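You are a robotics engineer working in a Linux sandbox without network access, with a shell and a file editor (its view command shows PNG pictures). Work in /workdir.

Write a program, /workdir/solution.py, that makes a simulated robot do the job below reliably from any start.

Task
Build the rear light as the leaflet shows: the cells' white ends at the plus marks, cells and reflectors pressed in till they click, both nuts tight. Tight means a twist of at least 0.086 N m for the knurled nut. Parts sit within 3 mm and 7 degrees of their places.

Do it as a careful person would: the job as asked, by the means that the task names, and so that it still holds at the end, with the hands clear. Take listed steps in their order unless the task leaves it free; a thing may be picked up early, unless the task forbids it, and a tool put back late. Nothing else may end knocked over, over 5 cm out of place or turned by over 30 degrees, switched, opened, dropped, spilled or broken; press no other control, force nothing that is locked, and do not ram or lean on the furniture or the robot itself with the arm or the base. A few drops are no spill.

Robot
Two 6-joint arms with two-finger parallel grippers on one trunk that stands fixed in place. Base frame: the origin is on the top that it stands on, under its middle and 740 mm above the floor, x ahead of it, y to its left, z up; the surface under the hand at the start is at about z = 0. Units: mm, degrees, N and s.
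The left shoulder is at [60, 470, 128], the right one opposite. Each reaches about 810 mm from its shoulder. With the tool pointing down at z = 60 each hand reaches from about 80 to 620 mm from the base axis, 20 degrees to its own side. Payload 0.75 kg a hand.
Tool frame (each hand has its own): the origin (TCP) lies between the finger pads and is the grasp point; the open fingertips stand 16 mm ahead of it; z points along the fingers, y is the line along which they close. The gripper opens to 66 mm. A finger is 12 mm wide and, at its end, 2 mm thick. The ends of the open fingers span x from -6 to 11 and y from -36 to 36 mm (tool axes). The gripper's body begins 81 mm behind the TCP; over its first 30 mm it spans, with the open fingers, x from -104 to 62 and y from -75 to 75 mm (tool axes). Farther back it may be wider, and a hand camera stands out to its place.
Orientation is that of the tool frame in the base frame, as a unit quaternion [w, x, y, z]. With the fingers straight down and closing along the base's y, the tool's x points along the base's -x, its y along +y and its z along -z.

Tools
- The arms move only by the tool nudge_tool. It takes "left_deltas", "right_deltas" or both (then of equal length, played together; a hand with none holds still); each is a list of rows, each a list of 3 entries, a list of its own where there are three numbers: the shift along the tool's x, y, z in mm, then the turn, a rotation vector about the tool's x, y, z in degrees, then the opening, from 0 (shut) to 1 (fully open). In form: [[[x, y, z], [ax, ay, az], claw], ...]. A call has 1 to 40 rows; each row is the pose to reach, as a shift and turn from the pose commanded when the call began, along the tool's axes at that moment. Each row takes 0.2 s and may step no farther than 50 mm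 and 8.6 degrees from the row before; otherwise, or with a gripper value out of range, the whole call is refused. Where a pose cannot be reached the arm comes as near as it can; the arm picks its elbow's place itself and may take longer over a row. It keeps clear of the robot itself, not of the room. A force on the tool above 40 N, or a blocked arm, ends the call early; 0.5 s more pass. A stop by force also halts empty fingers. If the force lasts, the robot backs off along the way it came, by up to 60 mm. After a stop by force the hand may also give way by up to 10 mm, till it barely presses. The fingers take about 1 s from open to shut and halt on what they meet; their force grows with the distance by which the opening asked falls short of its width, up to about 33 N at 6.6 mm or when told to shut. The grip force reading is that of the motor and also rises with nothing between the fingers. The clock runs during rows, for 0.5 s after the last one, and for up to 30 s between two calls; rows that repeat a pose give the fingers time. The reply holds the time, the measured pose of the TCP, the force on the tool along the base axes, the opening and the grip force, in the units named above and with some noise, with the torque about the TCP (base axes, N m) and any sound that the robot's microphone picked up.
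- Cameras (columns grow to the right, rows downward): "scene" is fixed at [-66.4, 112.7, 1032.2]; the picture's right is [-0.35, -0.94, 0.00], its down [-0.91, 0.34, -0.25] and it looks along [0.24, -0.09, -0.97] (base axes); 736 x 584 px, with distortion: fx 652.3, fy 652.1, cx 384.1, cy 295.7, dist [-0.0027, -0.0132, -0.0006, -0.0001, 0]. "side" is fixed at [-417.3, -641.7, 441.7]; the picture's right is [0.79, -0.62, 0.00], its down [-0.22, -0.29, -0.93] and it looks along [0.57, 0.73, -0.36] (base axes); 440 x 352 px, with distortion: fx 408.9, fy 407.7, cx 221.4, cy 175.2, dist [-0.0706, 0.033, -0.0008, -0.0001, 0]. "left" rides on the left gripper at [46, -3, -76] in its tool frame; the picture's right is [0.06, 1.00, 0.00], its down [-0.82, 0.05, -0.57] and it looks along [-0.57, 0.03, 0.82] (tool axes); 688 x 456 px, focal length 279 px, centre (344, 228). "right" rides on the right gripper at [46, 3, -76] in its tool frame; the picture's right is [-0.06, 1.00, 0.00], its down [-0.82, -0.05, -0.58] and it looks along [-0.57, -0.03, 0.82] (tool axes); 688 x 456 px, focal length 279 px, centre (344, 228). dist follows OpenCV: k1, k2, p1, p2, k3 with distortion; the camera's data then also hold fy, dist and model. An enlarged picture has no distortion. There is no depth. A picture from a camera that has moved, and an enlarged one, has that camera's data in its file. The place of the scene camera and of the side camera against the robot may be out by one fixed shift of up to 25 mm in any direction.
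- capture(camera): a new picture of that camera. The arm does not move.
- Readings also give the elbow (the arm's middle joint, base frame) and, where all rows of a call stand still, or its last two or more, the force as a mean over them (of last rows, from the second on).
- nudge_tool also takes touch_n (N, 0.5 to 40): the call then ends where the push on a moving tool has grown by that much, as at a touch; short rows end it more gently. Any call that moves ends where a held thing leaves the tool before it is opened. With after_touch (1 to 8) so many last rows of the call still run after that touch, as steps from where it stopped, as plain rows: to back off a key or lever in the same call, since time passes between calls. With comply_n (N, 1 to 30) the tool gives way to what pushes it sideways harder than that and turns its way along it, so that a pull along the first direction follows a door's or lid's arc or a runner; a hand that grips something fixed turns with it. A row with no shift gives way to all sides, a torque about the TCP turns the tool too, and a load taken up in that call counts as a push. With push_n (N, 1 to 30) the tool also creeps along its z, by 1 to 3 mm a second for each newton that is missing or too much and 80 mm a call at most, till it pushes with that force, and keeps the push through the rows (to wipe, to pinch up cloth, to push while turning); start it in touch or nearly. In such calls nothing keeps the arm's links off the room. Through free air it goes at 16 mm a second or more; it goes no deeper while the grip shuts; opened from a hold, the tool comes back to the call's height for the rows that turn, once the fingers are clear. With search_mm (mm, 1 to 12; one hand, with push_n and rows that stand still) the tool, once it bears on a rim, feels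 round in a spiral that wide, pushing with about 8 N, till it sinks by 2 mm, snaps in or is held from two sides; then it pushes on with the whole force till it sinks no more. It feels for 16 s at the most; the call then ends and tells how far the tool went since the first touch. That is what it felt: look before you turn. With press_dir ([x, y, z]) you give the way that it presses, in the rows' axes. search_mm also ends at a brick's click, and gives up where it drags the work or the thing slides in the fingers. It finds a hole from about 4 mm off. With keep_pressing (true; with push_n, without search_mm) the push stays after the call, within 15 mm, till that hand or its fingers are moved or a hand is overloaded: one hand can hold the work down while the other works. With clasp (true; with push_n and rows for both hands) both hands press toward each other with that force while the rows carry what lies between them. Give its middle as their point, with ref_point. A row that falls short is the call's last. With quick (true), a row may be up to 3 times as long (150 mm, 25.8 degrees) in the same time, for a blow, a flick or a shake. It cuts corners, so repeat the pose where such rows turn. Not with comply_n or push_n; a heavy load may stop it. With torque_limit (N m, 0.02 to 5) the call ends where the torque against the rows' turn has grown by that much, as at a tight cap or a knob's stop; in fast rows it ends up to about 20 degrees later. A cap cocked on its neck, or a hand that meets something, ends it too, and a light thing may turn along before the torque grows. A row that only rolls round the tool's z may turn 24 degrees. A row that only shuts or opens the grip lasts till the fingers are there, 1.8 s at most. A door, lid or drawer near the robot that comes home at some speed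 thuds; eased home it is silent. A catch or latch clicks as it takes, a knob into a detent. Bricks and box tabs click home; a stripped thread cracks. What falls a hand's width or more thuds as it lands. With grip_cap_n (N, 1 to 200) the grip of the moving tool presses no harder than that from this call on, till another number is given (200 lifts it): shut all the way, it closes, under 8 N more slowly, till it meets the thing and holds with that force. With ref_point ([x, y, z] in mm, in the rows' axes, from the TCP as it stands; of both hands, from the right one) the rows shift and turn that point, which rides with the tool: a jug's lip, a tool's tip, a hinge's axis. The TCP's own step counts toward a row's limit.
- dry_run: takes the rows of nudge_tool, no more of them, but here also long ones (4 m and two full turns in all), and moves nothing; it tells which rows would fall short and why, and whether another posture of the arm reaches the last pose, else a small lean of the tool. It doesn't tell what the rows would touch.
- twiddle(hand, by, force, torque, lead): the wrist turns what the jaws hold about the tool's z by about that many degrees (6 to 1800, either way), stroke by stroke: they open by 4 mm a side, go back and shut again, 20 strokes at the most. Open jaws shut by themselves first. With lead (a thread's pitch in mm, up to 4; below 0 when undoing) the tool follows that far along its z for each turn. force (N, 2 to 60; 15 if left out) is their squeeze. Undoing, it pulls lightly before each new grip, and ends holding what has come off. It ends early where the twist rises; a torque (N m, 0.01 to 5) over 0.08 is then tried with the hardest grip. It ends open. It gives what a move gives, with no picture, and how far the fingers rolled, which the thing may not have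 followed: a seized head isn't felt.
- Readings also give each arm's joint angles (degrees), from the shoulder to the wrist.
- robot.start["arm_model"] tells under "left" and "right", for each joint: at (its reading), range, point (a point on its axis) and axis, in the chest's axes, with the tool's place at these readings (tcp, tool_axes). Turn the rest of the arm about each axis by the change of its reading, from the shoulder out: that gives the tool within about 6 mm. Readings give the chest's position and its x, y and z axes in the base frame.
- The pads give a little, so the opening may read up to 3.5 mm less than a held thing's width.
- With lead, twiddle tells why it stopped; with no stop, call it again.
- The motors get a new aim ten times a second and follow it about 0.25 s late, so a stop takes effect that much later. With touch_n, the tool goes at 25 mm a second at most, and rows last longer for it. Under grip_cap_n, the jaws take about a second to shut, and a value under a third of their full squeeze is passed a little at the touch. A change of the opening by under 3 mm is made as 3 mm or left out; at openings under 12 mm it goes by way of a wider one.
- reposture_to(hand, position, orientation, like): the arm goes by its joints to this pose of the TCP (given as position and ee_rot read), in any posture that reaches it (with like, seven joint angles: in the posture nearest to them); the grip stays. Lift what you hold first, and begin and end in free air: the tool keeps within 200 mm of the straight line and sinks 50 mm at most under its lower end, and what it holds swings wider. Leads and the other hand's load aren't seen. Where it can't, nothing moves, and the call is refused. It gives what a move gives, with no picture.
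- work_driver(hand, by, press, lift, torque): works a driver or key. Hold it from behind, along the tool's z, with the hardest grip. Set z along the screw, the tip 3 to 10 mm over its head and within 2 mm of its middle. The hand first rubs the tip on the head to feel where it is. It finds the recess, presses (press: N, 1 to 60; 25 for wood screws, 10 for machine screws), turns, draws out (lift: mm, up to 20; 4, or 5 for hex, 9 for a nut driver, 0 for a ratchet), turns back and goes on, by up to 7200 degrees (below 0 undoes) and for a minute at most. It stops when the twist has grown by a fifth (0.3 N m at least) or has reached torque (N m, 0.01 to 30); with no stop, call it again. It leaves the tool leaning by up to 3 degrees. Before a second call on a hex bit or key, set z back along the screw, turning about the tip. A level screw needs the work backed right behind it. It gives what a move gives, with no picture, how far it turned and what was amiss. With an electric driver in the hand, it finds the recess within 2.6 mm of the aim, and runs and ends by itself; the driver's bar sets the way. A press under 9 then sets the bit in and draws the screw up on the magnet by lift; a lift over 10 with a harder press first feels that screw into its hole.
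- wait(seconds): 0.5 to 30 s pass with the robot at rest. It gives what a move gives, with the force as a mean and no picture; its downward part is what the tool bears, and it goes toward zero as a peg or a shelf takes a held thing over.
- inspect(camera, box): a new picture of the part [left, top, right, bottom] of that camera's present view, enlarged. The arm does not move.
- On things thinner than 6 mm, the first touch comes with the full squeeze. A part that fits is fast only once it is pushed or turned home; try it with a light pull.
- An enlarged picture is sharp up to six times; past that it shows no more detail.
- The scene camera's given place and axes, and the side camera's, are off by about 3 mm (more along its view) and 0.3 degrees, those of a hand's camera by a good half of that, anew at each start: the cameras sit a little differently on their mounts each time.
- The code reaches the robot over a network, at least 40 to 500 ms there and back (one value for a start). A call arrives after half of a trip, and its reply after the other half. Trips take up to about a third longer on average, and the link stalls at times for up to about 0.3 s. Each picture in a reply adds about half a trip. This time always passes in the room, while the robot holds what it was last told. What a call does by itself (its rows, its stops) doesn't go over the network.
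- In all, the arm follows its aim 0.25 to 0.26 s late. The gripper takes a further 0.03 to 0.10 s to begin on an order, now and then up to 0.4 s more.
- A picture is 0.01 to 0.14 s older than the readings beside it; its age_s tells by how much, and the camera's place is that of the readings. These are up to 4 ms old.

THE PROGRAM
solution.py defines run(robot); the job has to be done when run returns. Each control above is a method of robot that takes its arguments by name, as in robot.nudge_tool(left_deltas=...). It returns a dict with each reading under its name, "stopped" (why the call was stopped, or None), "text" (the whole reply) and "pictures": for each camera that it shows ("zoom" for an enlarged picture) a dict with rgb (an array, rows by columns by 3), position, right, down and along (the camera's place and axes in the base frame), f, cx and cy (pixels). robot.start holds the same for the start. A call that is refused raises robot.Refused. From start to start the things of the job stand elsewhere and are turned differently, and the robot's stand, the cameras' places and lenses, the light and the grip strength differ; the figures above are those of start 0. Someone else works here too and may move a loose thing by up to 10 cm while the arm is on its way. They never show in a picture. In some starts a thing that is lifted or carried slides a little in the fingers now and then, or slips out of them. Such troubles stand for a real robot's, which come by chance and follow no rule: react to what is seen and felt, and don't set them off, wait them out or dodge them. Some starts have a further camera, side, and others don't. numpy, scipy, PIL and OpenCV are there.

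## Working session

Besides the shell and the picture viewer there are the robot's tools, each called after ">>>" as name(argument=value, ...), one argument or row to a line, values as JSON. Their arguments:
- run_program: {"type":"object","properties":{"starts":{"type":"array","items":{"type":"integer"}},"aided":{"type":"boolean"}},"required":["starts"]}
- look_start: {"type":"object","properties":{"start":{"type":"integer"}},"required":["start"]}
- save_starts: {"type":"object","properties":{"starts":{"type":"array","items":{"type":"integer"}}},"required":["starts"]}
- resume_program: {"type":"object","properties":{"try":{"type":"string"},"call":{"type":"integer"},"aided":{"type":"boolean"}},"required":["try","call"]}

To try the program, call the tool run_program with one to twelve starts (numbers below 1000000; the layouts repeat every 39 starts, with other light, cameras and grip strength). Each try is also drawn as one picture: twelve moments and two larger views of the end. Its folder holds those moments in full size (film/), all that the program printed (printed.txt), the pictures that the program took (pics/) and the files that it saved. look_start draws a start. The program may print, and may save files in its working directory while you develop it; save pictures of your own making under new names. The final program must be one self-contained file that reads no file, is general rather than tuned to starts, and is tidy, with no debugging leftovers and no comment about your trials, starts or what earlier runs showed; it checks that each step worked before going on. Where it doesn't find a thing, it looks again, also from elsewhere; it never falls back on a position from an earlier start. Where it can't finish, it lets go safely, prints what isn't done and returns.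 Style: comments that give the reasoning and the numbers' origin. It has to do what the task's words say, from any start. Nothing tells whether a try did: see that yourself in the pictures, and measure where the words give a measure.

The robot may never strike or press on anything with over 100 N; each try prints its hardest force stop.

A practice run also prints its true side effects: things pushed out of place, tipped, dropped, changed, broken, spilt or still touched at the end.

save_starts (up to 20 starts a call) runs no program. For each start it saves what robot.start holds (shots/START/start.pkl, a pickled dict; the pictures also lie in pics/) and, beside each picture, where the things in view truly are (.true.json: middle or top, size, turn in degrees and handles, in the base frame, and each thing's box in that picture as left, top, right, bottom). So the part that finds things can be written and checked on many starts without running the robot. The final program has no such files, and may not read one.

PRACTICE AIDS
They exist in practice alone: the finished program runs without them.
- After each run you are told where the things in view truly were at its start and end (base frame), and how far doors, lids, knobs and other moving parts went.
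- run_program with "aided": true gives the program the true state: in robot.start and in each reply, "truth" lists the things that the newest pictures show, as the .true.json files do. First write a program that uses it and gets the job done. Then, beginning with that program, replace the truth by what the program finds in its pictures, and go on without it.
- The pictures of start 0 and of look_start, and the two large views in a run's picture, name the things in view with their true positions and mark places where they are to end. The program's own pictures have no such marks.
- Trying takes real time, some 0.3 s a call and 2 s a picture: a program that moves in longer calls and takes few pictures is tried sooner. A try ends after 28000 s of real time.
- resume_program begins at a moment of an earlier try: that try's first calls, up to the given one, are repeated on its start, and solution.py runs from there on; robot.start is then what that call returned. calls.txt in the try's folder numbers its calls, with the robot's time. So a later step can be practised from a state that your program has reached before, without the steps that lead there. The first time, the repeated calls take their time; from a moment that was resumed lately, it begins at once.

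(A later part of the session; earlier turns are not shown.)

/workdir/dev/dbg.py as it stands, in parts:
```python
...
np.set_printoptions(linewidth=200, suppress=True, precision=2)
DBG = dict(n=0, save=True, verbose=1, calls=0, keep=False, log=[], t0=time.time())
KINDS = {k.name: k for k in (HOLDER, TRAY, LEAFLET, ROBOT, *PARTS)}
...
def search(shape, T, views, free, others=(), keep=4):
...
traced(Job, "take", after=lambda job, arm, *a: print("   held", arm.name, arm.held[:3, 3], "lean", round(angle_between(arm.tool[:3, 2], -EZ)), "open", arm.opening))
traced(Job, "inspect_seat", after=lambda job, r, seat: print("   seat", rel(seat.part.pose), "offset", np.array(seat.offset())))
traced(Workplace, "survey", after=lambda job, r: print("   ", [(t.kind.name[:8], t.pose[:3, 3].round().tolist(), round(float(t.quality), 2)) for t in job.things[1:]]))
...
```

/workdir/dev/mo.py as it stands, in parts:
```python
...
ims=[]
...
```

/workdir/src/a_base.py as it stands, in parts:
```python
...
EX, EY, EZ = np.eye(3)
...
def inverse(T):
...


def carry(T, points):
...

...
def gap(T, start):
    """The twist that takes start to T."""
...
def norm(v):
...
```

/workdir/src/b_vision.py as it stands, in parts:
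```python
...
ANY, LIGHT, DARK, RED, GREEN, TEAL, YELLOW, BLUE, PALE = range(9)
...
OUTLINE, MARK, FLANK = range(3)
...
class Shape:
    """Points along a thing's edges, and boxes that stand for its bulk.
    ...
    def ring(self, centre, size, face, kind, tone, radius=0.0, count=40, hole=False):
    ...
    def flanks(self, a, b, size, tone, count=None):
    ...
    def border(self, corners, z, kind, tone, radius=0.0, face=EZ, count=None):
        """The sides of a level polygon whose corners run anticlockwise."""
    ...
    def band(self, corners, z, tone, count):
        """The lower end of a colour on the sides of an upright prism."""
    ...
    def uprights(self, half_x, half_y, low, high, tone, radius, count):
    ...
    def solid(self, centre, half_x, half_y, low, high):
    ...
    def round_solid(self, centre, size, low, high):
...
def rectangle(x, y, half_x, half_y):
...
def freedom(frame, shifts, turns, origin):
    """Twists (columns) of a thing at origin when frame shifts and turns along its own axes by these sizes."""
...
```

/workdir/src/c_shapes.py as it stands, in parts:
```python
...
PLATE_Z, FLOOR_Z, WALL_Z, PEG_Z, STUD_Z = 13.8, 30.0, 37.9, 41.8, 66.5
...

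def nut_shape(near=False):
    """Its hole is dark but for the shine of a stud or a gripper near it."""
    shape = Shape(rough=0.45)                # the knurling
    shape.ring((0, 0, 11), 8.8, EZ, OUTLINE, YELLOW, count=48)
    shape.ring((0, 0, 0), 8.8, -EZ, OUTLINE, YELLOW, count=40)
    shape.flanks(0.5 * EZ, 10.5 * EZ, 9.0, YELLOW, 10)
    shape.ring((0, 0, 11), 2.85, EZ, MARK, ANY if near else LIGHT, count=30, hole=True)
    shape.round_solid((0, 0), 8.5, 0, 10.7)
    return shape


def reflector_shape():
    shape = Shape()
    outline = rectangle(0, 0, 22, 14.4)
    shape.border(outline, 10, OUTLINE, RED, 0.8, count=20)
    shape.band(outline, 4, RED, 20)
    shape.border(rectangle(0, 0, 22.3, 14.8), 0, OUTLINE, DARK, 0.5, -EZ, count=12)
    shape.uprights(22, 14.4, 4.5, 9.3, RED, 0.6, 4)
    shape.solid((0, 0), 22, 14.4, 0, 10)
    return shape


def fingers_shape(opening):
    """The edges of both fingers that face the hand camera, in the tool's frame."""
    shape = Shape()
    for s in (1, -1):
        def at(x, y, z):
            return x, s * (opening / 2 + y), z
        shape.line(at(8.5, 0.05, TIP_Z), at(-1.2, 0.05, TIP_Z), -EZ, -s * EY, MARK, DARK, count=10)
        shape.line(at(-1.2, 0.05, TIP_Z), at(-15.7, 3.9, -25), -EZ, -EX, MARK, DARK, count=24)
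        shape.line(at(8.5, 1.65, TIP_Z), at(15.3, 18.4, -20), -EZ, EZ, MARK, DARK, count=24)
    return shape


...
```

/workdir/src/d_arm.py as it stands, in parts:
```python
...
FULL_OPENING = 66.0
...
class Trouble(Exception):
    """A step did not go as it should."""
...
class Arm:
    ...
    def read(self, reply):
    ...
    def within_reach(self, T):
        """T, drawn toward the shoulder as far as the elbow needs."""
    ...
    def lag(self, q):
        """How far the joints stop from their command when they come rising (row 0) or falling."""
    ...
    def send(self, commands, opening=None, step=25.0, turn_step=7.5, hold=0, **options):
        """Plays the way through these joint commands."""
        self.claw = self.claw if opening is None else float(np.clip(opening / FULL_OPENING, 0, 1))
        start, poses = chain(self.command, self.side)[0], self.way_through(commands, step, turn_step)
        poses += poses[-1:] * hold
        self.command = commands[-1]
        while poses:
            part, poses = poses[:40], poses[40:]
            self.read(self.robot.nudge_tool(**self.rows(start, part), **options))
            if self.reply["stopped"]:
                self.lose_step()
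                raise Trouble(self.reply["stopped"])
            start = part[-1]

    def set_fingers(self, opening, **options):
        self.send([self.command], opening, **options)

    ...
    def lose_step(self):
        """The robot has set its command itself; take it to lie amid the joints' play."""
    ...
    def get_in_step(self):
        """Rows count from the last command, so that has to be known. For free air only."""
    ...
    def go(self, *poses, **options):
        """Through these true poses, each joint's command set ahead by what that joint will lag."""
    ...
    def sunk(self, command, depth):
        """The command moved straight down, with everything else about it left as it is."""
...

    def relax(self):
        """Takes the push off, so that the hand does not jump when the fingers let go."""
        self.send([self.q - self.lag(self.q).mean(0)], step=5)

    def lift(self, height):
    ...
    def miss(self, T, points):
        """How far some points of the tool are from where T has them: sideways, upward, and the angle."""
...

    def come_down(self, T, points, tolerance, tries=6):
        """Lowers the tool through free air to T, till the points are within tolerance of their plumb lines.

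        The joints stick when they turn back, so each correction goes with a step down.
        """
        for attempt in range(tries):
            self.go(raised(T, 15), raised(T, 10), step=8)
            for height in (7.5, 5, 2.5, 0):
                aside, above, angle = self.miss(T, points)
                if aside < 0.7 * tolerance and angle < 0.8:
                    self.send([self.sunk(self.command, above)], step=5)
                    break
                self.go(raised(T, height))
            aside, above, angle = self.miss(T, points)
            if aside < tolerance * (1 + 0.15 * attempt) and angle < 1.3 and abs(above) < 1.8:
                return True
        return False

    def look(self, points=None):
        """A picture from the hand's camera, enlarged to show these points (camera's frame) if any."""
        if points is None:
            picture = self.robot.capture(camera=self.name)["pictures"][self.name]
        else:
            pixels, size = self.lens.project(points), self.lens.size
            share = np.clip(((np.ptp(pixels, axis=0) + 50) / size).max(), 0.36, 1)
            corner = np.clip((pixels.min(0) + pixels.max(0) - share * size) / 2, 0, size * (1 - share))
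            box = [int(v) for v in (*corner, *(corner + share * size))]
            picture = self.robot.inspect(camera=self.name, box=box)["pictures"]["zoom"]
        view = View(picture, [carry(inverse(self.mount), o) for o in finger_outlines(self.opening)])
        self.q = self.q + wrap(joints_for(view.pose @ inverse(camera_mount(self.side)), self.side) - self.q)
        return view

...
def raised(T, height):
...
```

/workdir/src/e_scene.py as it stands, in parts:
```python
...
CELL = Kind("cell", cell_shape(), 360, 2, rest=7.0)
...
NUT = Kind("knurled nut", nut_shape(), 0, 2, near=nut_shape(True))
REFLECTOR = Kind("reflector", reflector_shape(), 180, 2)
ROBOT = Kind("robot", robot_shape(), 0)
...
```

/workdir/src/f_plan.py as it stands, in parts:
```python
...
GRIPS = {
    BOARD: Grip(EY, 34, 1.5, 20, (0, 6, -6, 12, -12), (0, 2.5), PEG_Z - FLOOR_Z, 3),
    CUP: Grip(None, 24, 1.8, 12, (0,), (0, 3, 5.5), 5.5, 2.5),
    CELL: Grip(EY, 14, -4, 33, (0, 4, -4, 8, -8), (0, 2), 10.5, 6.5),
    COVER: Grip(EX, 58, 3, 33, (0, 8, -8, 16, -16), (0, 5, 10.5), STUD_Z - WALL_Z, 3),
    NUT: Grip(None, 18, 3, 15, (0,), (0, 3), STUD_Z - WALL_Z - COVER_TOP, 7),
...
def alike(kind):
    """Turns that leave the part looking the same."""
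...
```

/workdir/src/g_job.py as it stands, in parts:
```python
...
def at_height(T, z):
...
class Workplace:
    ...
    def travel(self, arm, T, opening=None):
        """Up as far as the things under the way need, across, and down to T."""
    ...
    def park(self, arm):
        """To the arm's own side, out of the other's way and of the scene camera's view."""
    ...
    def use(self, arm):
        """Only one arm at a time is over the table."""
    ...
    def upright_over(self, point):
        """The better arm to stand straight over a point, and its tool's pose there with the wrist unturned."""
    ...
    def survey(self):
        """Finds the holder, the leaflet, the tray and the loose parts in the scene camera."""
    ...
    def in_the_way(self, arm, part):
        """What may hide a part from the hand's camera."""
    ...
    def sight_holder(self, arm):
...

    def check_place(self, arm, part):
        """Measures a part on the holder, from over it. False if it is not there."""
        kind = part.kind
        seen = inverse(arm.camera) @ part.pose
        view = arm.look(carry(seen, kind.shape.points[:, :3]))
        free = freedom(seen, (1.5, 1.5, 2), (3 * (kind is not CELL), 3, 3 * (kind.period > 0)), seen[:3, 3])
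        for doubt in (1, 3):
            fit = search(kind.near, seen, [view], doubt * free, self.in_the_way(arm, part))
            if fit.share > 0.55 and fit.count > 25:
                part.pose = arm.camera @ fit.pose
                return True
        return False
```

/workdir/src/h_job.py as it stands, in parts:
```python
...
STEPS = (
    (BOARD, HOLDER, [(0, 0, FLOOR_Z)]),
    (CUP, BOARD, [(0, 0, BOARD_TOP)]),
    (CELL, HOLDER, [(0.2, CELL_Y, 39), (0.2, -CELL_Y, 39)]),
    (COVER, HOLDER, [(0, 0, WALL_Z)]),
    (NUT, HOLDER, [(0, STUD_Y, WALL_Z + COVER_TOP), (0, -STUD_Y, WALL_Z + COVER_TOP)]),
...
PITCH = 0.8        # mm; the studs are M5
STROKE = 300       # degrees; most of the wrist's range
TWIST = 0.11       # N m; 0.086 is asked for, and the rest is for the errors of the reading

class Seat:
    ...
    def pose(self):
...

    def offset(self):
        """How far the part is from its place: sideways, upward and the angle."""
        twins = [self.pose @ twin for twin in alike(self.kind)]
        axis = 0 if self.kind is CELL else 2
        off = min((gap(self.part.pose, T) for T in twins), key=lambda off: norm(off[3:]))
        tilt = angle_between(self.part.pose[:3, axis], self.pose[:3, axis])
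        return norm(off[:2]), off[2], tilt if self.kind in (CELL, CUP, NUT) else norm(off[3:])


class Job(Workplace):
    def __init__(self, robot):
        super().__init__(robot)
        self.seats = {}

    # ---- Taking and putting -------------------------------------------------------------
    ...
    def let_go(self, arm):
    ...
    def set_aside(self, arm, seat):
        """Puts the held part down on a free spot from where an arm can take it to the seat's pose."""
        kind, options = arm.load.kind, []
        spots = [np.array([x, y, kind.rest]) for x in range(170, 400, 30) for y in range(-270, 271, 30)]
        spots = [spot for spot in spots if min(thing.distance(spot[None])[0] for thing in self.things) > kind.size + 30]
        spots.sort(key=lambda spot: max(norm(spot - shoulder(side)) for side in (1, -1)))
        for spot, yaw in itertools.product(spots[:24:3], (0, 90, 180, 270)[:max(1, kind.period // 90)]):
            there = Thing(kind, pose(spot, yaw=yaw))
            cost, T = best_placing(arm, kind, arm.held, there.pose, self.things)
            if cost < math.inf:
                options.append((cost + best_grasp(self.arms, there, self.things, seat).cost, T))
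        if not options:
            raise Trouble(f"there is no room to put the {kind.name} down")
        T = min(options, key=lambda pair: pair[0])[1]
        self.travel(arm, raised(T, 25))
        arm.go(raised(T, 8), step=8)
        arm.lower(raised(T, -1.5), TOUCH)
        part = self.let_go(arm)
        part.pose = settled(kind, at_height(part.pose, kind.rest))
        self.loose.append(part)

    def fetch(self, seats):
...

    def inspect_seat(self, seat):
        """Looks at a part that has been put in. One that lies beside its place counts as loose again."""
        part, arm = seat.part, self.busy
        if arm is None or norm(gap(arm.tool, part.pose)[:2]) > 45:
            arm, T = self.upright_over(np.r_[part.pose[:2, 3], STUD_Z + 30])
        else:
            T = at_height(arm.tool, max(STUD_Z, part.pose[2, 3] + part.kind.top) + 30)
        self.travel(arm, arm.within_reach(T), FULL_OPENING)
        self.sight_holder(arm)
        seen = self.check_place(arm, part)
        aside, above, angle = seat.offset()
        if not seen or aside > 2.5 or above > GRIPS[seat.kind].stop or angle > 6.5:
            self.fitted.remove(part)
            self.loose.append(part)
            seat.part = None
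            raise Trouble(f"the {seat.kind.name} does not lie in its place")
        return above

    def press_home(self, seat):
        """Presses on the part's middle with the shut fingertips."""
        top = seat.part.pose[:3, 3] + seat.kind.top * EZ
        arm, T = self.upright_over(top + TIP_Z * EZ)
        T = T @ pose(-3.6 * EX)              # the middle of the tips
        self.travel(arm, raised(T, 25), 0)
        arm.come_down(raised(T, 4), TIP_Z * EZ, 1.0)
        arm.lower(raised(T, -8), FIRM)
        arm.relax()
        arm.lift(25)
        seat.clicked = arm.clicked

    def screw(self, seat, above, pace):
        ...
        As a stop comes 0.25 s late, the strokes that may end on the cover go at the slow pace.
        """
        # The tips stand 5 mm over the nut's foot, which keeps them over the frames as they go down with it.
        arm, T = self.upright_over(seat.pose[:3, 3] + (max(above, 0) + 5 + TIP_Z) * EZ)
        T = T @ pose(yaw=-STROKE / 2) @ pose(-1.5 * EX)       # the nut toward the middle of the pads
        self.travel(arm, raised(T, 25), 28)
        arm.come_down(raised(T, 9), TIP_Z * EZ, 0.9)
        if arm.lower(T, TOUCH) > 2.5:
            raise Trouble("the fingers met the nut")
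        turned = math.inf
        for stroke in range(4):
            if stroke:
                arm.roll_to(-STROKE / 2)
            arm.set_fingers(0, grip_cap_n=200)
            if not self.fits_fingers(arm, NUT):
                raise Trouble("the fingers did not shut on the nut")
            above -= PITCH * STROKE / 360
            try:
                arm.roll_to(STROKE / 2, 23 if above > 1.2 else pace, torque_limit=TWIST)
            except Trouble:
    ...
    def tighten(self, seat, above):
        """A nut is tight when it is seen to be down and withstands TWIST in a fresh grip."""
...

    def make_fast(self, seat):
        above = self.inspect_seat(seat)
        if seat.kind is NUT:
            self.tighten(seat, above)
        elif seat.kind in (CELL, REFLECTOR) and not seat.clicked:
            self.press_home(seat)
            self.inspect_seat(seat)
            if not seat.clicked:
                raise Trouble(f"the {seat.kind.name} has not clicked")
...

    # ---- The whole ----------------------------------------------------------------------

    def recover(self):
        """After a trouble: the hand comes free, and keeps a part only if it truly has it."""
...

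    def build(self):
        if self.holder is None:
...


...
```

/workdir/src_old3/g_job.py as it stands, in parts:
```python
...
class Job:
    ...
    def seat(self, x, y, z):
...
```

>>> resume_program(
  try="023_start1",
  call=440,
)

```text
start 1: the program ran to its end; ended at 1241 s after 416 calls; force stops 0; side effects: none; picture: runs/026_start1/film.png
truly, at the start (base frame, mm): diode board middle [103.0, 253.0, 7.0], turned 53.0 degrees; mirror cup middle [328.0, 351.0, 5.0], turned 179.0 degrees; light cover middle [293.0, -103.0, 11.0], turned -103.0 degrees; battery cell middle [369.0, 57.0, 7.0], turned -38.0 degrees; prism reflector middle [52.0, -264.0, 5.0], turned -22.0 degrees; knurled nut middle [69.0, -170.0, 6.0], turned 59.0 degrees; battery cell middle [101.0, 127.0, 7.0], turned 98.0 degrees; prism reflector middle [162.0, -319.0, 5.0], turned -176.0 degrees; knurled nut middle [126.0, -125.0, 6.0], turned -46.0 degrees; rear light leaflet middle [527.0, -7.0, 133.0], turned -90.0 degrees; lens wipe box middle [610.0, 375.0, 38.0], turned -94.0 degrees
truly, at the end (base frame, mm): light cover middle [210.0, 11.0, 49.0], turned -90.0 degrees; prism reflector middle [210.0, 43.0, 62.0], turned 90.0 degrees; knurled nut middle [210.0, 71.0, 63.0], turned -106.0 degrees; prism reflector middle [209.0, -22.0, 62.0], turned -90.0 degrees; knurled nut middle [210.0, -51.0, 63.0], turned -14.0 degrees; carrier clip box middle [610.0, 500.0, 55.0], turned -88.0 degrees
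.09]
   [116] check_cover cover share 0.90 n 136 strain 0.3 moved [-0.03 -0.07 -0.15  0.    0.01  0.03]
   come_down True calls 12 miss [0.23 1.19 0.17]
   [117] check_hand reflector share 0.62 n 44 strain 0.3 moved [ 0.05 -0.03 -0.03  0.18  0.24  0.1 ]
   [118] check_cover cover share 0.89 n 132 strain 0.4 moved [-0.16 -0.01 -0.15 -0.01  0.02  0.02]
      lower d 5.3 push 0: part [ -0.48 -30.12  57.41] tilt [ 0.4  -0.06] yaw 179.9 F [1.1 2.9 5.2] open 42.9
      lower d 1.8 push 0: part [ -0.48 -30.13  57.31] tilt [ 0.4  -0.05] yaw 179.9 F [0.54 0.15 3.85] open 42.9
      lower d 0.0 push 3: part [ -0.57 -30.13  57.31] tilt [ 0.4  -0.05] yaw 179.9 F [-0.1 -0.7  4.1] open 42.9
      lower d 0.0 push 6: part [ -0.67 -30.14  57.12] tilt [ 0.41 -0.03] yaw -180.0 F [2.2 4.7 9.4] open 42.9
== make_fast reflector[217. -24.] | call 832 t 1209.5 real 479
== inspect_seat reflector[217. -24.] | call 832 t 1209.5 real 479
   [119] sight_holder holder share 0.71 n 96 strain 0.8 moved [ 0.34  0.07 -0.02  0.01  0.03  0.03]
   [120] check_place reflector share 0.63 n 63 strain 0.6 moved [ 0.39 -0.78  0.14  0.45 -0.09  0.34]
   seat [ -1.11 -30.67  56.43   0.58   0.42 179.69] offset [ 1.58 -0.67  0.46]
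== press_home reflector[217. -24.] | call 835 t 1210.8 real 481
   come_down True calls 5 miss [ 0.45 -0.47  0.11]
      lower d 6.0 push 0: tips [  0.61 -26.88  68.33] tilt [-0.14 -0.13] yaw 71.0 F [ 0.8  3.6 14.6] open 0.0
      lower d 0.0 push 3: tips [  0.49 -27.2   68.44] tilt [-0.11 -0.05] yaw 71.0 F [-1.2 -7.6  6.1] open 0.0
      lower d 0.0 push 6: tips [  0.24 -27.76  68.27] tilt [-0.05  0.13] yaw 71.0 F [-2.1 -7.7 10.4] open 0.0
      lower d 0.0 push 9: tips [  0.24 -27.54  68.15] tilt [-0.1   0.08] yaw 71.0 F [ 1.8  6.3 17.5] open 0.0
      lower d 0.0 push 12: tips [  0.15 -27.72  68.16] tilt [-0.11  0.03] yaw 71.1 F [-2.3 -6.1 16.1] open 0.0
      lower d 0.0 push 15: tips [  0.04 -27.84  68.14] tilt [-0.09  0.11] yaw 71.1 F [-1.7 -7.9 17.9] open 0.0
   t 1228.1 call 849 REPLY heard: snap
      lower d 0.0 push 18: tips [  0.21 -27.13  67.44] tilt [-0.12 -0.1 ] yaw 71.0 F [-1.7 -4.6 21.8] open 0.0
== inspect_seat reflector[217. -24.] | call 851 t 1232.1 real 496
   [121] sight_holder holder share 0.72 n 92 strain 0.7 moved [ 0.2  -0.01 -0.06  0.01  0.08 -0.  ]
   [122] check_place reflector share 0.55 n 51 strain 2.4 moved [-1.98  2.09 -3.32 -0.34 -0.57 -0.37]
   seat [  0.64 -31.66  60.13  -0.17   0.39 179.67] offset [1.26 3.03 0.62]
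END calls 856 real 501
```

```bash
cd /workdir; cut -c1-170 runs/026_start1/printed.txt | grep -v "lower d 6.0 push 0: tips" | head -190
```

```text
== step  | call 442 t 560.7 real 1
== make_fast knurled nut[218. -52.] | call 442 t 560.7 real 1
== inspect_seat knurled nut[218. -52.] | call 442 t 560.7 real 1
   [71] sight_holder holder share 0.79 n 92 strain 1.3 moved [ 0.05 -0.02 -0.56  0.02  0.07 -0.05]
   [72] check_place nut share 0.70 n 66 strain 0.7 moved [ 0.05  0.27 -0.34 -0.43  1.56  1.09]
   seat [  0.03 -59.99  61.23   0.4   -2.21  30.13] offset [1.01 4.23 2.25]
== tighten knurled nut[218. -52.] | call 445 t 562.2 real 3
== screw knurled nut[218. -52.] | call 445 t 562.2 real 3
   come_down True calls 2 miss [0.69 1.18 0.23]
      lower d 3.2 push 0: tips [ -2.24 -61.73  65.32] tilt [-0.15 -0.23] yaw -140.6 F [0.6 2.4 4.4] open 27.3
      stroke 0 roll 149.5 open 16.4 [  1.   -62.44  64.54] Mz -0.03 [1.  0.1 5.4]
      stroke 1 roll 149.4 open 16.4 [  0.9  -62.69  62.53] Mz -0.01 [3.7 8.3 5.3]
      stroke 2 roll 149.5 open 16.1 [  1.19 -62.73  61.16] Mz 0.05 [2.1 3.8 3.1]
      stroke 3 roll 149.5 open 16.1 [  0.66 -62.36  60.22] Mz 0.03 [2.6 3.1 0.1]
   turned inf
== inspect_seat knurled nut[218. -52.] | call 467 t 612.0 real 31
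   [73] sight_holder holder share 0.72 n 88 strain 0.5 moved [-0.16  0.09 -0.15  0.02  0.01 -0.04]
   [74] check_place nut share 0.72 n 67 strain 1.3 moved [ 0.11 -0.21  1.98 -1.79  0.34  0.26]
   seat [  0.28 -61.06  59.51  -0.27  -0.49  30.14] offset [0.28 2.51 0.56]
== screw knurled nut[218. -52.] | call 470 t 613.4 real 33
   come_down True calls 2 miss [0.3  0.01 0.27]
      lower d 3.1 push 0: tips [ -1.4  -62.72  63.91] tilt [-0.16 -0.21] yaw -140.5 F [0.7 1.8 4.6] open 28.1
      stroke 0 roll 149.5 open 16.1 [  0.99 -62.89  61.99] Mz 0.08 [2.8 5.5 6.3]
      stroke 1 roll 149.8 open 16.1 [  0.94 -63.04  59.8 ] Mz 0.0 [3.3 5.  1.3]
      stroke 2 roll 149.6 open 16.1 [  1.13 -63.76  59.32] Mz 0.0 [2.4 5.2 2.6]
   t 706.5 call 493 REPLY stopped in row 37 (right hand): the torque grew by the amount asked; the commanded pose is now the measured one
      stroke 3 roll -7.9 open 16.4 [  0.14 -59.74  59.15] Mz -0.1 [-1.4 -3.8  0.3]
   turned 1042.1
== inspect_seat knurled nut[218. -52.] | call 495 t 709.3 real 105
   [75] sight_holder holder share 0.63 n 119 strain 1.0 moved [ 0.31  0.25 -0.02  0.02  0.04 -0.06]
   [76] check_place nut share 0.62 n 59 strain 1.2 moved [ 0.57 -1.03  1.94  0.82  0.34  0.23]
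   seat [ -0.19 -60.64  57.33   0.32   0.22  30.14] offset [0.41 0.33 0.38]
== screw knurled nut[218. -52.] | call 499 t 711.5 real 107
   come_down True calls 2 miss [0.6  0.58 0.3 ]
      lower d 3.8 push 0: tips [ -1.55 -61.8   62.22] tilt [-0.03 -0.14] yaw -140.7 F [-0.1  1.8  4.2] open 28.1
   t 729.5 call 507 REPLY stopped in row 14 (right hand): the torque grew by the amount asked; the commanded pose is now the measured one
      stroke 0 roll -123.2 open 16.1 [ -3.03 -61.01  61.78] Mz -0.08 [-1.2 -2.9 -1.9]
   turned 26.799999999999997
== inspect_seat knurled nut[218. -52.] | call 509 t 732.5 real 119
   [77] sight_holder holder share 0.63 n 88 strain 0.8 moved [-0.18  0.31 -0.05  0.02  0.01 -0.02]
   [78] check_place nut share 0.73 n 69 strain 0.4 moved [ 0.13 -0.08  0.41  0.3  -0.63 -0.44]
   seat [ -0.35 -60.93  56.96   0.2   -0.59  30.14] offset [ 0.35 -0.04  0.62]
== step  | call 513 t 734.6 real 121
== take knurled nut[  76. -170.] | call 514 t 734.6 real 122
   [79] measure nut share 0.96 n 90 strain 0.2 moved [ 0.31 -0.24  0.02 -0.    0.01  0.01]
   [80] measure nut share 0.98 n 92 strain 0.3 moved [0.12 0.14 0.14 0.16 0.02 0.01]
   come_down True calls 3 miss [0.48 0.25 0.28]
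      lower d 5.4 push 0: tips [-138.61 -178.27    3.2 ] tilt [-0.2  -0.05] yaw 0.0 F [-1.   1.6  4.8] open 28.1
   [81] check_hand nut share 1.00 n 58 strain 0.3 moved [ 0.01 -0.08 -0.44  0.42  0.02  0.02]
   held right [ 2.43  0.02 17.34] lean 0 open 16.6
== put_in right knurled nut[218.  70.] | call 530 t 756.2 real 135
   [82] check_hand nut share 0.98 n 57 strain 0.4 moved [-0.04  0.03 -0.48  0.18 -0.12 -0.09]
   [83] sight_holder holder share 0.71 n 94 strain 0.5 moved [-0.04 -0.21  0.02  0.   -0.    0.04]
   come_down True calls 15 miss [0.5  0.91 0.24]
   [84] check_hand nut share 0.72 n 42 strain 0.2 moved [ 0.03  0.    0.24 -0.32  0.06  0.04]
      lower d 6.0 push 0: part [ 0.66 62.9  65.39] tilt [ 0.04 -0.32] yaw -150.0 F [ 0.3 -0.8  3.3] open 16.6
      lower d 6.0 push 0: part [ 1.16 63.18 64.68] tilt [-0.   -0.43] yaw -150.1 F [2.2 7.6 9.8] open 16.6
      lower d 0.0 push 3: part [ 0.5  61.59 61.05] tilt [0.2 0.3] yaw -150.1 F [ -4.  -15.4  -1.4] open 16.9
      lower d 5.6 push 3: part [ 1.35 62.13 58.04] tilt [0.14 0.04] yaw -150.1 F [ 4.  11.7 12.3] open 16.6
      lower d 2.5 push 3: part [ 1.35 62.13 57.94] tilt [0.14 0.05] yaw -150.1 F [ 2.32  9.42 11.98] open 16.6
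      lower d 0.0 push 6: part [ 1.34 62.1  57.94] tilt [0.14 0.03] yaw -150.1 F [ 0.6  2.6 10. ] open 16.6
== make_fast knurled nut[218.  70.] | call 560 t 793.2 real 168
== inspect_seat knurled nut[218.  70.] | call 560 t 793.2 real 168
   [85] sight_holder holder share 0.87 n 101 strain 0.8 moved [ 0.02  0.3   0.04 -0.03  0.04 -0.02]
   [86] check_place nut share 0.60 n 57 strain 2.5 moved [ 0.55  3.9  -1.54  1.08  1.45  1.03]
   seat [  -0.62   60.48   60.03   -1.58    1.28 -150.14] offset [0.81 3.03 2.03]
== tighten knurled nut[218.  70.] | call 563 t 794.5 real 170
== screw knurled nut[218.  70.] | call 563 t 794.5 real 170
   come_down True calls 4 miss [0.41 1.63 0.38]
      lower d 4.6 push 0: tips [ 1.26 63.42 65.5 ] tilt [-0.23  0.27] yaw 82.0 F [ 1.1 -2.8  4.3] open 28.1
      stroke 0 roll 149.4 open 16.4 [-1.79 62.12 63.91] Mz 0.03 [ 0.5 -6.4  9.7]
      stroke 1 roll 149.7 open 16.1 [-2.65 62.62 62.3 ] Mz 0.06 [-2.3  1.9  3.9]
      stroke 2 roll 149.7 open 16.4 [-1.72 62.11 61.01] Mz 0.04 [-0.2 -1.1 -0.1]
      stroke 3 roll 149.7 open 15.9 [-2.43 62.55 59.5 ] Mz -0.03 [ 1.8 -7.6  2.8]
   turned inf
== inspect_seat knurled nut[218.  70.] | call 590 t 886.6 real 229
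   [87] sight_holder holder share 0.62 n 73 strain 0.3 moved [-0.13  0.    0.04 -0.   -0.01 -0.01]
   [88] check_place nut share 0.81 n 76 strain 0.9 moved [-0.57 -0.71  0.67 -1.78  0.35  0.27]
   seat [  -0.14   60.85   58.98    0.15    0.67 -150.16] offset [0.21 1.98 0.69]
== screw knurled nut[218.  70.] | call 593 t 887.4 real 231
   come_down True calls 12 miss [0.59 0.55 0.08]
      lower d 3.2 push 0: tips [-0.07 61.61 62.79] tilt [0.21 0.01] yaw 81.8 F [-0.4  0.   4.2] open 27.8
      stroke 0 roll 149.6 open 16.4 [-0.7  61.61 61.66] Mz 0.05 [-1.6  1.7  2.6]
      stroke 1 roll 149.9 open 16.1 [-1.43 61.85 60.38] Mz 0.03 [-3.3  5.8 -0.1]
      stroke 2 roll 149.8 open 16.1 [-1.9  62.26 59.27] Mz 0.08 [ 0.1 -2.7  3.6]
   t 985.1 call 626 REPLY stopped in row 35 (left hand): the torque grew by the amount asked; the commanded pose is now the measured one
      stroke 3 roll -18.5 open 16.1 [-1.   62.03 58.83] Mz -0.18 [ 1.5 -2.3  0.8]
   turned 1031.5
== inspect_seat knurled nut[218.  70.] | call 628 t 988.1 real 309
   [89] sight_holder holder share 0.81 n 116 strain 0.3 moved [-0.02  0.08 -0.03 -0.01 -0.02  0.01]
   [90] check_place nut share 0.55 n 52 strain 1.0 moved [ 0.2  -0.78  1.7  -0.12 -0.28 -0.19]
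   seat [   0.22   60.79   57.13    0.29    0.99 -150.17] offset [0.31 0.13 1.03]
== screw knurled nut[218.  70.] | call 632 t 990.3 real 312
   come_down True calls 7 miss [0.75 0.95 0.33]
      lower d 3.0 push 0: tips [-0.72 63.22 61.06] tilt [-0.27  0.15] yaw 81.9 F [ 1.  -0.7  4.8] open 28.1
   t 1008.7 call 645 REPLY stopped in row 3 (left hand): the torque grew by the amount asked; the commanded pose is now the measured one
      stroke 0 roll -147.7 open 16.4 [ 0.03 63.45 59.71] Mz -0.14 [-0.2 -0.5  0.5]
   turned 2.3000000000000114
== inspect_seat knurled nut[218.  70.] | call 647 t 1011.5 real 322
   [91] sight_holder holder share 0.69 n 90 strain 0.8 moved [-0.17  0.29  0.06 -0.02 -0.02 -0.01]
   [92] check_place nut share 0.71 n 67 strain 0.7 moved [ 0.18  0.05  1.21  0.2  -0.22 -0.16]
   seat [   0.08   61.56   56.08    0.04    1.2  -150.16] offset [ 0.56 -0.92  1.2 ]
== step  | call 651 t 1013.1 real 324
== take reflector[  58. -264.] | call 655 t 1013.1 real 325
   [93] measure reflector share 0.87 n 87 strain 1.0 moved [-0.81 -0.16  1.29  0.01  0.01 -0.01]
   [94] measure reflector share 1.00 n 100 strain 1.5 moved [ 0.14 -0.57  1.53  0.01  0.12 -0.13]
   come_down True calls 8 miss [1.07 0.26 0.34]
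      lower d 4.2 push 0: tips [-157.28 -274.7     3.14] tilt [-0.33  0.1 ] yaw -22.6 F [-1.2  0.9  4.2] open 54.1
   [95] check_hand reflector share 0.89 n 63 strain 0.7 moved [-0.08 -0.36 -0.92  1.07 -0.11  0.14]
   held right [ 2.36 -0.03 18.69] lean 0 open 42.9
== put_in right reflector[219.  41.] | call 677 t 1044.0 real 341
   [96] check_hand reflector share 0.87 n 61 strain 0.2 moved [-0.05  0.04 -0.2   0.01  0.07  0.05]
   [97] sight_holder holder share 0.60 n 34 strain 0.3 moved [ 0.07 -0.04 -0.03  0.01  0.02  0.03]
   come_down True calls 14 miss [0.4  0.52 0.45]
   [98] check_hand reflector share 0.72 n 51 strain 0.5 moved [ 0.11  0.02  0.02 -0.16  0.44  0.05]
   [99] check_cover cover share 0.84 n 72 strain 2.6 moved [ 1.21  0.72  0.89  0.04 -0.03  0.06]
   come_down True calls 10 miss [ 0.2  -0.68  0.31]
   [100] check_hand reflector share 0.61 n 43 strain 0.4 moved [ 0.04 -0.05  0.03  0.38  0.39  0.13]
   [101] check_cover cover share 0.78 n 67 strain 0.7 moved [-0.19  0.06  0.27  0.04 -0.    0.04]
   come_down False calls 29 miss [0.97 1.92 0.26]
   [102] check_hand reflector share 0.58 n 41 strain 0.4 moved [-0.01 -0.02 -0.02  0.19  0.31  0.1 ]
   [103] check_cover cover share 0.84 n 79 strain 0.4 moved [ 0.08 -0.14 -0.19  0.03  0.03 -0.01]
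      lower d 6.0 push 0: part [-0.28 34.93 57.27] tilt [0.42 0.02] yaw 179.7 F [0.5 0.9 5.3] open 42.9
      lower d 2.2 push 0: part [-0.23 34.94 57.19] tilt [ 0.5 -0. ] yaw 179.7 F [ 0.1 -0.1  6.1] open 42.9
      lower d 0.0 push 3: part [-0.32 34.91 57.18] tilt [ 0.5  -0.01] yaw 179.8 F [ 3.2 10.6 10.6] open 42.9
      lower d 0.0 push 6: part [-0.39 34.99 57.15] tilt [ 0.46 -0.16] yaw 179.8 F [ 1.6  1.4 11.2] open 42.9
== make_fast reflector[218.  42.] | call 748 t 1121.1 real 405
== inspect_seat reflector[218.  42.] | call 748 t 1121.1 real 405
   [104] sight_holder holder share 0.59 n 62 strain 0.3 moved [-0.01 -0.02 -0.07  0.01 -0.    0.03]
   [105] check_place reflector share 0.62 n 62 strain 0.8 moved [-0.17 -0.97 -0.31  1.34 -0.52  0.22]
   seat [ -0.28  34.04  56.92   0.28   1.18 179.28] offset [0.29 0.34 1.22]
== press_home reflector[218.  42.] | call 751 t 1122.4 real 407
   come_down True calls 2 miss [0.93 0.79 0.13]
      lower d 0.0 push 3: tips [ 1.1  37.75 68.11] tilt [-0.   -0.15] yaw 73.2 F [ -4.4 -13.8   3.1] open 0.0
      lower d 0.0 push 6: tips [ 1.   37.74 68.02] tilt [ 0.   -0.14] yaw 73.2 F [-0.2 -0.6  9.8] open 0.0
      lower d 0.0 push 9: tips [ 1.   37.83 67.92] tilt [ 0.   -0.15] yaw 73.2 F [ 0.   1.  15.4] open 0.0
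      lower d 0.0 push 12: tips [ 1.02 37.97 67.91] tilt [-0.01 -0.2 ] yaw 73.3 F [ 2.9 12.2 20.2] open 0.0
   t 1136.3 call 762 REPLY heard: snap
      lower d 0.0 push 15: tips [ 1.   38.13 67.2 ] tilt [-0.01 -0.1 ] yaw 73.4 F [ -2.3 -10.   16. ] open 0.0
== inspect_seat reflector[218.  42.] | call 764 t 1140.3 real 424
   [106] sight_holder holder share 0.47 n 52 strain 0.7 moved [ 0.29 -0.03 -0.07  0.02  0.04  0.04]
   [107] check_place reflector share 0.60 n 60 strain 2.0 moved [ 0.58 -0.5  -1.43  4.79 -0.61 -1.31]
   seat [ -1.25  33.04  57.69   0.69   6.12 179.97] offset [1.15 1.11 6.07]
== step  | call 767 t 1141.3 real 426
== take reflector[ 167. -319.] | call 768 t 1141.3 real 426
   [108] measure reflector share 0.81 n 81 strain 0.7 moved [-1.48  0.62  0.86  0.02  0.11 -0.15]
   [109] measure reflector share 1.00 n 100 strain 1.1 moved [ 0.07 -0.29  1.04  0.09 -0.12  0.01]
   come_down True calls 6 miss [0.56 0.63 0.26]
      lower d 4.1 push 0: tips [ -44.83 -328.77    4.32] tilt [-0.2   0.31] yaw 3.6 F [0.5 1.5 5.7] open 54.1
   [110] check_hand reflector share 1.00 n 73 strain 0.5 moved [-0.06  0.1  -0.25  0.88 -0.5  -0.13]
   held right [ 2.62 -0.06 20.17] lean 1 open 42.9
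== put_in right reflector[217. -24.] | call 787 t 1162.1 real 438
   [111] check_hand reflector share 0.81 n 59 strain 0.2 moved [ 0.02  0.07 -0.17 -0.17  0.18  0.06]
   [112] sight_holder holder share 0.78 n 92 strain 0.9 moved [0.28 0.27 0.   0.01 0.04 0.01]
   come_down True calls 7 miss [0.47 0.85 0.15]
   [113] check_hand reflector share 0.63 n 45 strain 0.5 moved [ 0.09 -0.04 -0.4   1.11  0.27  0.01]
   [114] check_cover cover share 0.89 n 132 strain 0.9 moved [ 0.14  0.46 -0.05 -0.03  0.04 -0.02]
   come_down True calls 8 miss [ 0.32 -0.12  0.3 ]
   [115] check_hand reflector share 0.64 n 46 strain 0.4 moved [-0.04  0.02  0.24 -0.45  0.29  0.09]
   [116] check_cover cover share 0.90 n 136 strain 0.3 moved [-0.03 -0.07 -0.15  0.    0.01  0.03]
   come_down True calls 12 miss [0.23 1.19 0.17]
   [117] check_hand reflector share 0.62 n 44 strain 0.3 moved [ 0.05 -0.03 -0.03  0.18  0.24  0.1 ]
   [118] check_cover cover share 0.89 n 132 strain 0.4 moved [-0.16 -0.01 -0.15 -0.01  0.02  0.02]
      lower d 5.3 push 0: part [ -0.48 -30.12  57.41] tilt [ 0.4  -0.06] yaw 179.9 F [1.1 2.9 5.2] open 42.9
      lower d 1.8 push 0: part [ -0.48 -30.13  57.31] tilt [ 0.4  -0.05] yaw 179.9 F [0.54 0.15 3.85] open 42.9
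      lower d 0.0 push 3: part [ -0.57 -30.13  57.31] tilt [ 0.4  -0.05] yaw 179.9 F [-0.1 -0.7  4.1] open 42.9
      lower d 0.0 push 6: part [ -0.67 -30.14  57.12] tilt [ 0.41 -0.03] yaw -180.0 F [2.2 4.7 9.4] open 42.9
== make_fast reflector[217. -24.] | call 832 t 1209.5 real 479
== inspect_seat reflector[217. -24.] | call 832 t 1209.5 real 479
   [119] sight_holder holder share 0.71 n 96 strain 0.8 moved [ 0.34  0.07 -0.02  0.01  0.03  0.03]
   [120] check_place reflector share 0.63 n 63 strain 0.6 moved [ 0.39 -0.78  0.14  0.45 -0.09  0.34]
   seat [ -1.11 -30.67  56.43   0.58   0.42 179.69] offset [ 1.58 -0.67  0.46]
== press_home reflector[217. -24.] | call 835 t 1210.8 real 481
   come_down True calls 5 miss [ 0.45 -0.47  0.11]
      lower d 0.0 push 3: tips [  0.49 -27.2   68.44] tilt [-0.11 -0.05] yaw 71.0 F [-1.2 -7.6  6.1] open 0.0
      lower d 0.0 push 6: tips [  0.24 -27.76  68.27] tilt [-0.05  0.13] yaw 71.0 F [-2.1 -7.7 10.4] open 0.0
      lower d 0.0 push 9: tips [  0.24 -27.54  68.15] tilt [-0.1   0.08] yaw 71.0 F [ 1.8  6.3 17.5] open 0.0
      lower d 0.0 push 12: tips [  0.15 -27.72  68.16] tilt [-0.11  0.03] yaw 71.1 F [-2.3 -6.1 16.1] open 0.0
      lower d 0.0 push 15: tips [  0.04 -27.84  68.14] tilt [-0.09  0.11] yaw 71.1 F [-1.7 -7.9 17.9] open 0.0
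   t 1228.1 call 849 REPLY heard: snap
      lower d 0.0 push 18: tips [  0.21 -27.13  67.44] tilt [-0.12 -0.1 ] yaw 71.0 F [-1.7 -4.6 21.8] open 0.0
== inspect_seat reflector[217. -24.] | call 851 t 1232.1 real 496
   [121] sight_holder holder share 0.72 n 92 strain 0.7 moved [ 0.2  -0.01 -0.06  0.01  0.08 -0.  ]
   [122] check_place reflector share 0.55 n 51 strain 2.4 moved [-1.98  2.09 -3.32 -0.34 -0.57 -0.37]
   seat [  0.64 -31.66  60.13  -0.17   0.39 179.67] offset [1.26 3.03 0.62]
END calls 856 real 501
```

```bash
cd /workdir && python3 dev/mo.py dev/a.png 3 0.8 runs/026_start1/fit{105,107,120,122,086,090}.jpg
```

```text
(no output)
```

View /workdir/dev/a.png

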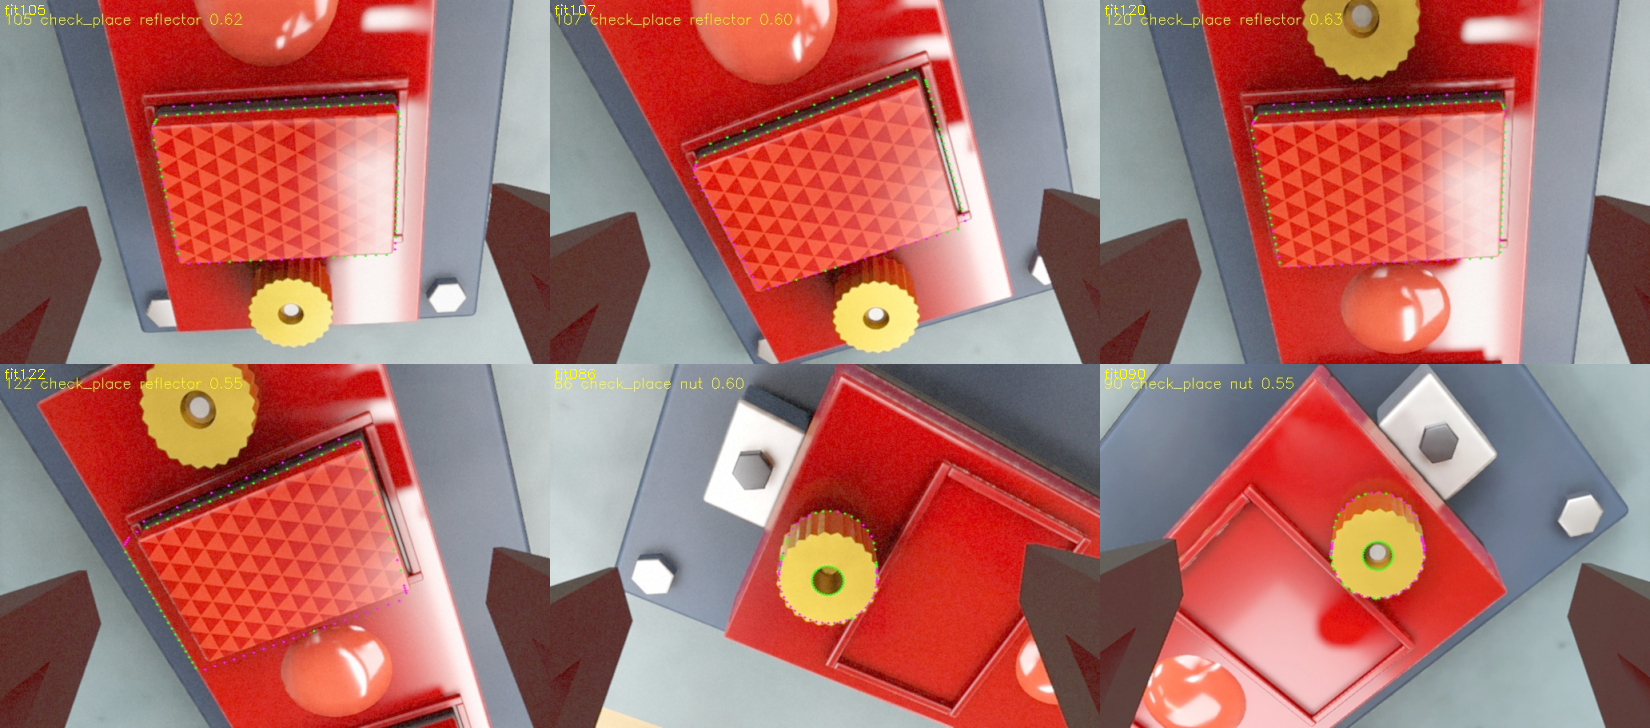

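```bash
cd /workdir && python3 - <<'E'
p='src/c_shapes.py'; s=open(p).read()
a=s.index("def nut_shape("); b=s.index("def fingers_shape")
s=s[:a]+'''def nut_shape(near=False):
    """On the table it is yellow with a dark hole; on the cover it mirrors the red, and the stud shines."""
    shape, tone = Shape(rough=0.45), ANY if near else YELLOW      # rough with its knurling
    shape.ring((0, 0, 11), 8.8, EZ, OUTLINE, tone, count=48)
    shape.ring((0, 0, 0), 8.8, -EZ, OUTLINE, tone, count=40)
    shape.flanks(0.5 * EZ, 10.5 * EZ, 9.0, tone, 10)
    shape.ring((0, 0, 11), 2.85, EZ, MARK, ANY if near else LIGHT, count=30, hole=True)
    shape.round_solid((0, 0), 8.5, 0, 10.7)
    return shape


def reflector_shape(near=False):
    """Over the red cover its outline has no colour of its own, and the frame hides its foot."""
    shape, tone = Shape(), ANY if near else RED
    outline = rectangle(0, 0, 22, 14.4)
    shape.border(outline, 10, OUTLINE, tone, 0.8, count=20)
    shape.band(outline, 4, RED, 20)
    shape.uprights(22, 14.4, 4.5, 9.3, tone, 0.6, 4)
    if not near:
        shape.border(rectangle(0, 0, 22.3, 14.8), 0, OUTLINE, DARK, 0.5, -EZ, count=12)
    shape.solid((0, 0), 22, 14.4, 0, 10)
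    return shape


'''+s[b:]
open(p,'w').write(s)
p='src/e_scene.py'; s=open(p).read()
s=s.replace('reflector_shape(), 180, 2)','reflector_shape(), 180, 2, near=reflector_shape(True))')
open(p,'w').write(s)

p='src/d_arm.py'; s=open(p).read()
s=s.replace('''                raise Trouble(self.reply["stopped"])
            start = part[-1]
''','''                raise Trouble(self.reply["stopped"])
            start = part[-1]
        if "short" in self.reply["text"]:
            self.lose_step()
''')
s=s.replace('''    def relax(self):
        """Takes the push off, so that the hand does not jump when the fingers let go."""
        self.send([self.q - self.lag(self.q).mean(0)], step=5)
''','''    def relax(self, depth=0.0):
        """Takes all strain off the joints, so that the hand neither jumps when the fingers let go
        nor sags, by more than depth, when it is shaken."""
        self.send([self.sunk(self.q - self.lag(self.q).mean(0), depth)], step=5)
''')
a=s.index("    def come_down("); b=s.index("    def look(")
s=s[:a]+'''    def come_down(self, T, points, tolerance, tries=6):
        """Lowers the tool through free air to T, till the points are within tolerance of their plumb lines.

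        The joints stick when they turn back, so each correction goes with a step down. The last step
        corrects nothing: it shows that the tool will go on straight.
        """
        if not self.in_step:
            self.get_in_step()
        for attempt in range(tries):
            allowed = tolerance * (1 + 0.2 * attempt)
            self.go(raised(T, 16), raised(T, 12), step=8)
            for height in (9, 6, 3):
                aside, _, angle = self.miss(T, points)
                if aside < 0.7 * allowed and angle < 0.8:
                    break
                self.go(raised(T, height))
            self.send([self.sunk(self.command, self.miss(T, points)[1])], step=5)
            aside, above, angle = self.miss(T, points)
            if aside < allowed and angle < 1.3 and abs(above) < 2.2:
                return True
        return False

'''+s[b:]
open(p,'w').write(s)

p='src/g_job.py'; s=open(p).read()
a=s.index("    def check_place(")
s=s[:a]+'''    def check_place(self, arm, part):
        """Measures a part on the holder, from over it. False if it is not there."""
        kind = part.kind
        seen = inverse(arm.camera) @ part.pose
        view = arm.look(carry(seen, kind.shape.points[:, :3]))
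        free = freedom(seen, (1, 1, 1.2), (1.5 * (kind is not CELL), 1.5, 2 * (kind.period > 0)), seen[:3, 3])
        for doubt in (1, 4):
            fit = search(kind.near, seen, [view], doubt * free, self.in_the_way(arm, part))
            if fit.share > 0.6 and fit.count > 25:
                part.pose = arm.camera @ fit.pose
                return True
        return False
'''
open(p,'w').write(s)

p='src/h_job.py'; s=open(p).read()
s=s.replace("TWIST = 0.11       # N m; 0.086 is asked for, and the rest is for the errors of the reading","TWIST = 0.105      # N m; 0.086 is asked for, and the rest is for the errors of the reading")
s=s.replace('''    def offset(self):
        """How far the part is from its place: sideways, upward and the angle."""
        twins = [self.pose @ twin for twin in alike(self.kind)]
        axis = 0 if self.kind is CELL else 2
        off = min((gap(self.part.pose, T) for T in twins), key=lambda off: norm(off[3:]))
''','''    def nearest(self):
        """Of the poses in which the part looks seated, the one most like its own."""
        twins = [self.pose @ twin for twin in alike(self.kind)]
        return min(twins, key=lambda T: norm(gap(self.part.pose, T)[3:]))

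    def offset(self):
        """How far the part is from its place: sideways, upward and the angle."""
        off, axis = gap(self.part.pose, self.nearest()), 0 if self.kind is CELL else 2
''')
s=s.replace('''        self.let_go(arm)
        seat.clicked = arm.clicked
''','''        self.let_go(arm)
        seat.part.pose = raised(seat.nearest(), max(seat.offset()[1], 0))
        seat.clicked = arm.clicked
''')
a=s.index("    def inspect_seat("); b=s.index("    def press_home(")
s=s[:a]+'''    def inspect_seat(self, seat):
        """Looks at a part that has been put in, and gives its height over the seat.
        One that lies beside its place in two views counts as loose again."""
        part, arm, expected = seat.part, self.busy, seat.part.pose
        for again in (False, True):
            part.pose = expected
            if again or arm is None or norm(gap(arm.tool, part.pose)[:2]) > 45:
                arm, T = self.upright_over(np.r_[part.pose[:2, 3], STUD_Z + 40])
                T = T @ pose(yaw=-70 if arm.roll > 0 else 70)
            else:
                T = at_height(arm.tool, max(STUD_Z, part.pose[2, 3] + part.kind.top) + 30)
            self.travel(arm, arm.within_reach(T), FULL_OPENING)
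            self.sight_holder(arm)
            seen = self.check_place(arm, part)
            aside, above, angle = seat.offset()
            if seen and aside < 2.5 and above < GRIPS[seat.kind].stop and angle < 6:
                return above
        self.unseat(seat)
        raise Trouble(f"the {seat.kind.name} does not lie in its place")

    def unseat(self, seat):
        self.fitted.remove(seat.part)
        self.loose.append(seat.part)
        seat.part = None

'''+s[b:]
s=s.replace('''            raise Trouble("the fingers met the nut")
        turned = math.inf
''','''            raise Trouble("the fingers met the nut")
        arm.relax(2.5)                       # as far as the nut goes down; the push also makes the thread catch
        turned = math.inf
''')
a=s.index("    def make_fast("); b=s.index("    # ---- The whole")
s=s[:a]+'''    def click_in(self, seat):
        """A part that two firm pushes do not click in has to be put in anew."""
        for again in (False, True):
            if not seat.clicked:
                if again:
                    self.inspect_seat(seat)
                self.press_home(seat)
        if not seat.clicked:
            self.unseat(seat)
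            raise Trouble(f"the {seat.kind.name} does not click")
        seat.part.pose = seat.nearest()

    def make_fast(self, seat):
        above = self.inspect_seat(seat)
        if seat.kind is NUT:
            self.tighten(seat, above)
        elif seat.kind in (CELL, REFLECTOR):
            self.click_in(seat)
        seat.done = True

'''+s[b:]
a=s.index("    def build(self):")
s=s[:a]+'''    def persist(self, action, *arguments):
        """Does something, over again after each trouble, as long as there is patience left."""
        troubled = False
        while True:
            try:
                if troubled:
                    self.recover()
                return action(*arguments)
            except (Trouble, self.robot.Refused) as trouble:
                self.patience -= 1
                if self.patience < 0:
                    raise
                print(f"{trouble}; trying again")
                troubled = True

    def get_ready(self):
        for arm in self.arms:
            self.park(arm)
        self.survey()

    def build(self):
        if self.holder is None:
            self.persist(self.get_ready)
        for kind, carrier, places in STEPS:
            base = next(thing for thing in self.things if thing.kind is carrier)
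            seats = self.seats.setdefault(kind, [Seat(kind, base, place) for place in places])
            while not all(seat.done for seat in seats):
                self.patience = PATIENCE
                self.persist(self.step, seats)

    def withdraw(self):
        """Puts down whatever is still held and takes the hand away."""
        if self.busy and self.busy.load:
            self.set_aside(self.busy, None)
        self.use(None)

    def report(self):
        for kind, _, places in STEPS:
            done = sum(seat.done for seat in self.seats.get(kind, []))
            if done < len(places):
                print(f"not done: {kind.name} ({done} of {len(places)} fitted)")


def run(robot):
    job = Job(robot)
    for part in (job.build, lambda: job.persist(job.withdraw)):
        job.patience = PATIENCE
        try:
            part()
        except (Trouble, robot.Refused) as trouble:
            print(f"giving up: {trouble}")
    job.report()
'''
s=s.replace('''        self.seats = {}
''','''        self.seats, self.patience = {}, PATIENCE
''')
s=s.replace('''STROKE = 300 ''','''PATIENCE = 10      # troubles with any one part
STROKE = 300 ''')
open(p,'w').write(s)
p='dev/dbg.py'; s=open(p).read()
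s=s.replace('''"offset", np.array(seat.offset())))''','''"offset", np.array(seat.offset()), *[(t["centre"], t["yaw"], t["tilt"]) for t in DBG.get("truth", []) if seat.kind.name in t["name"] and norm(np.array(t["centre"][:2]) - seat.pose[:2, 3]) < 25]))''')
s=s.replace('keep=False','keep=True')
open(p,'w').write(s)
E
./b.sh dev/dbg.py; grep -n "truth" dev/x*.py | head -5
```

```text
dev/x4.py:5:    return [(t["centre"], t["yaw"], t["foot_top_z"]) for t in r.get("truth", []) if "nut" in t["name"] and t["centre"][1] < 0]
dev/x5.py:5:    return [(t["name"][:6], t["centre"], t["yaw"], t["tilt"], t["foot_top_z"]) for t in r.get("truth", []) if "refl" in t["name"] or "cover" in t["name"]]
```

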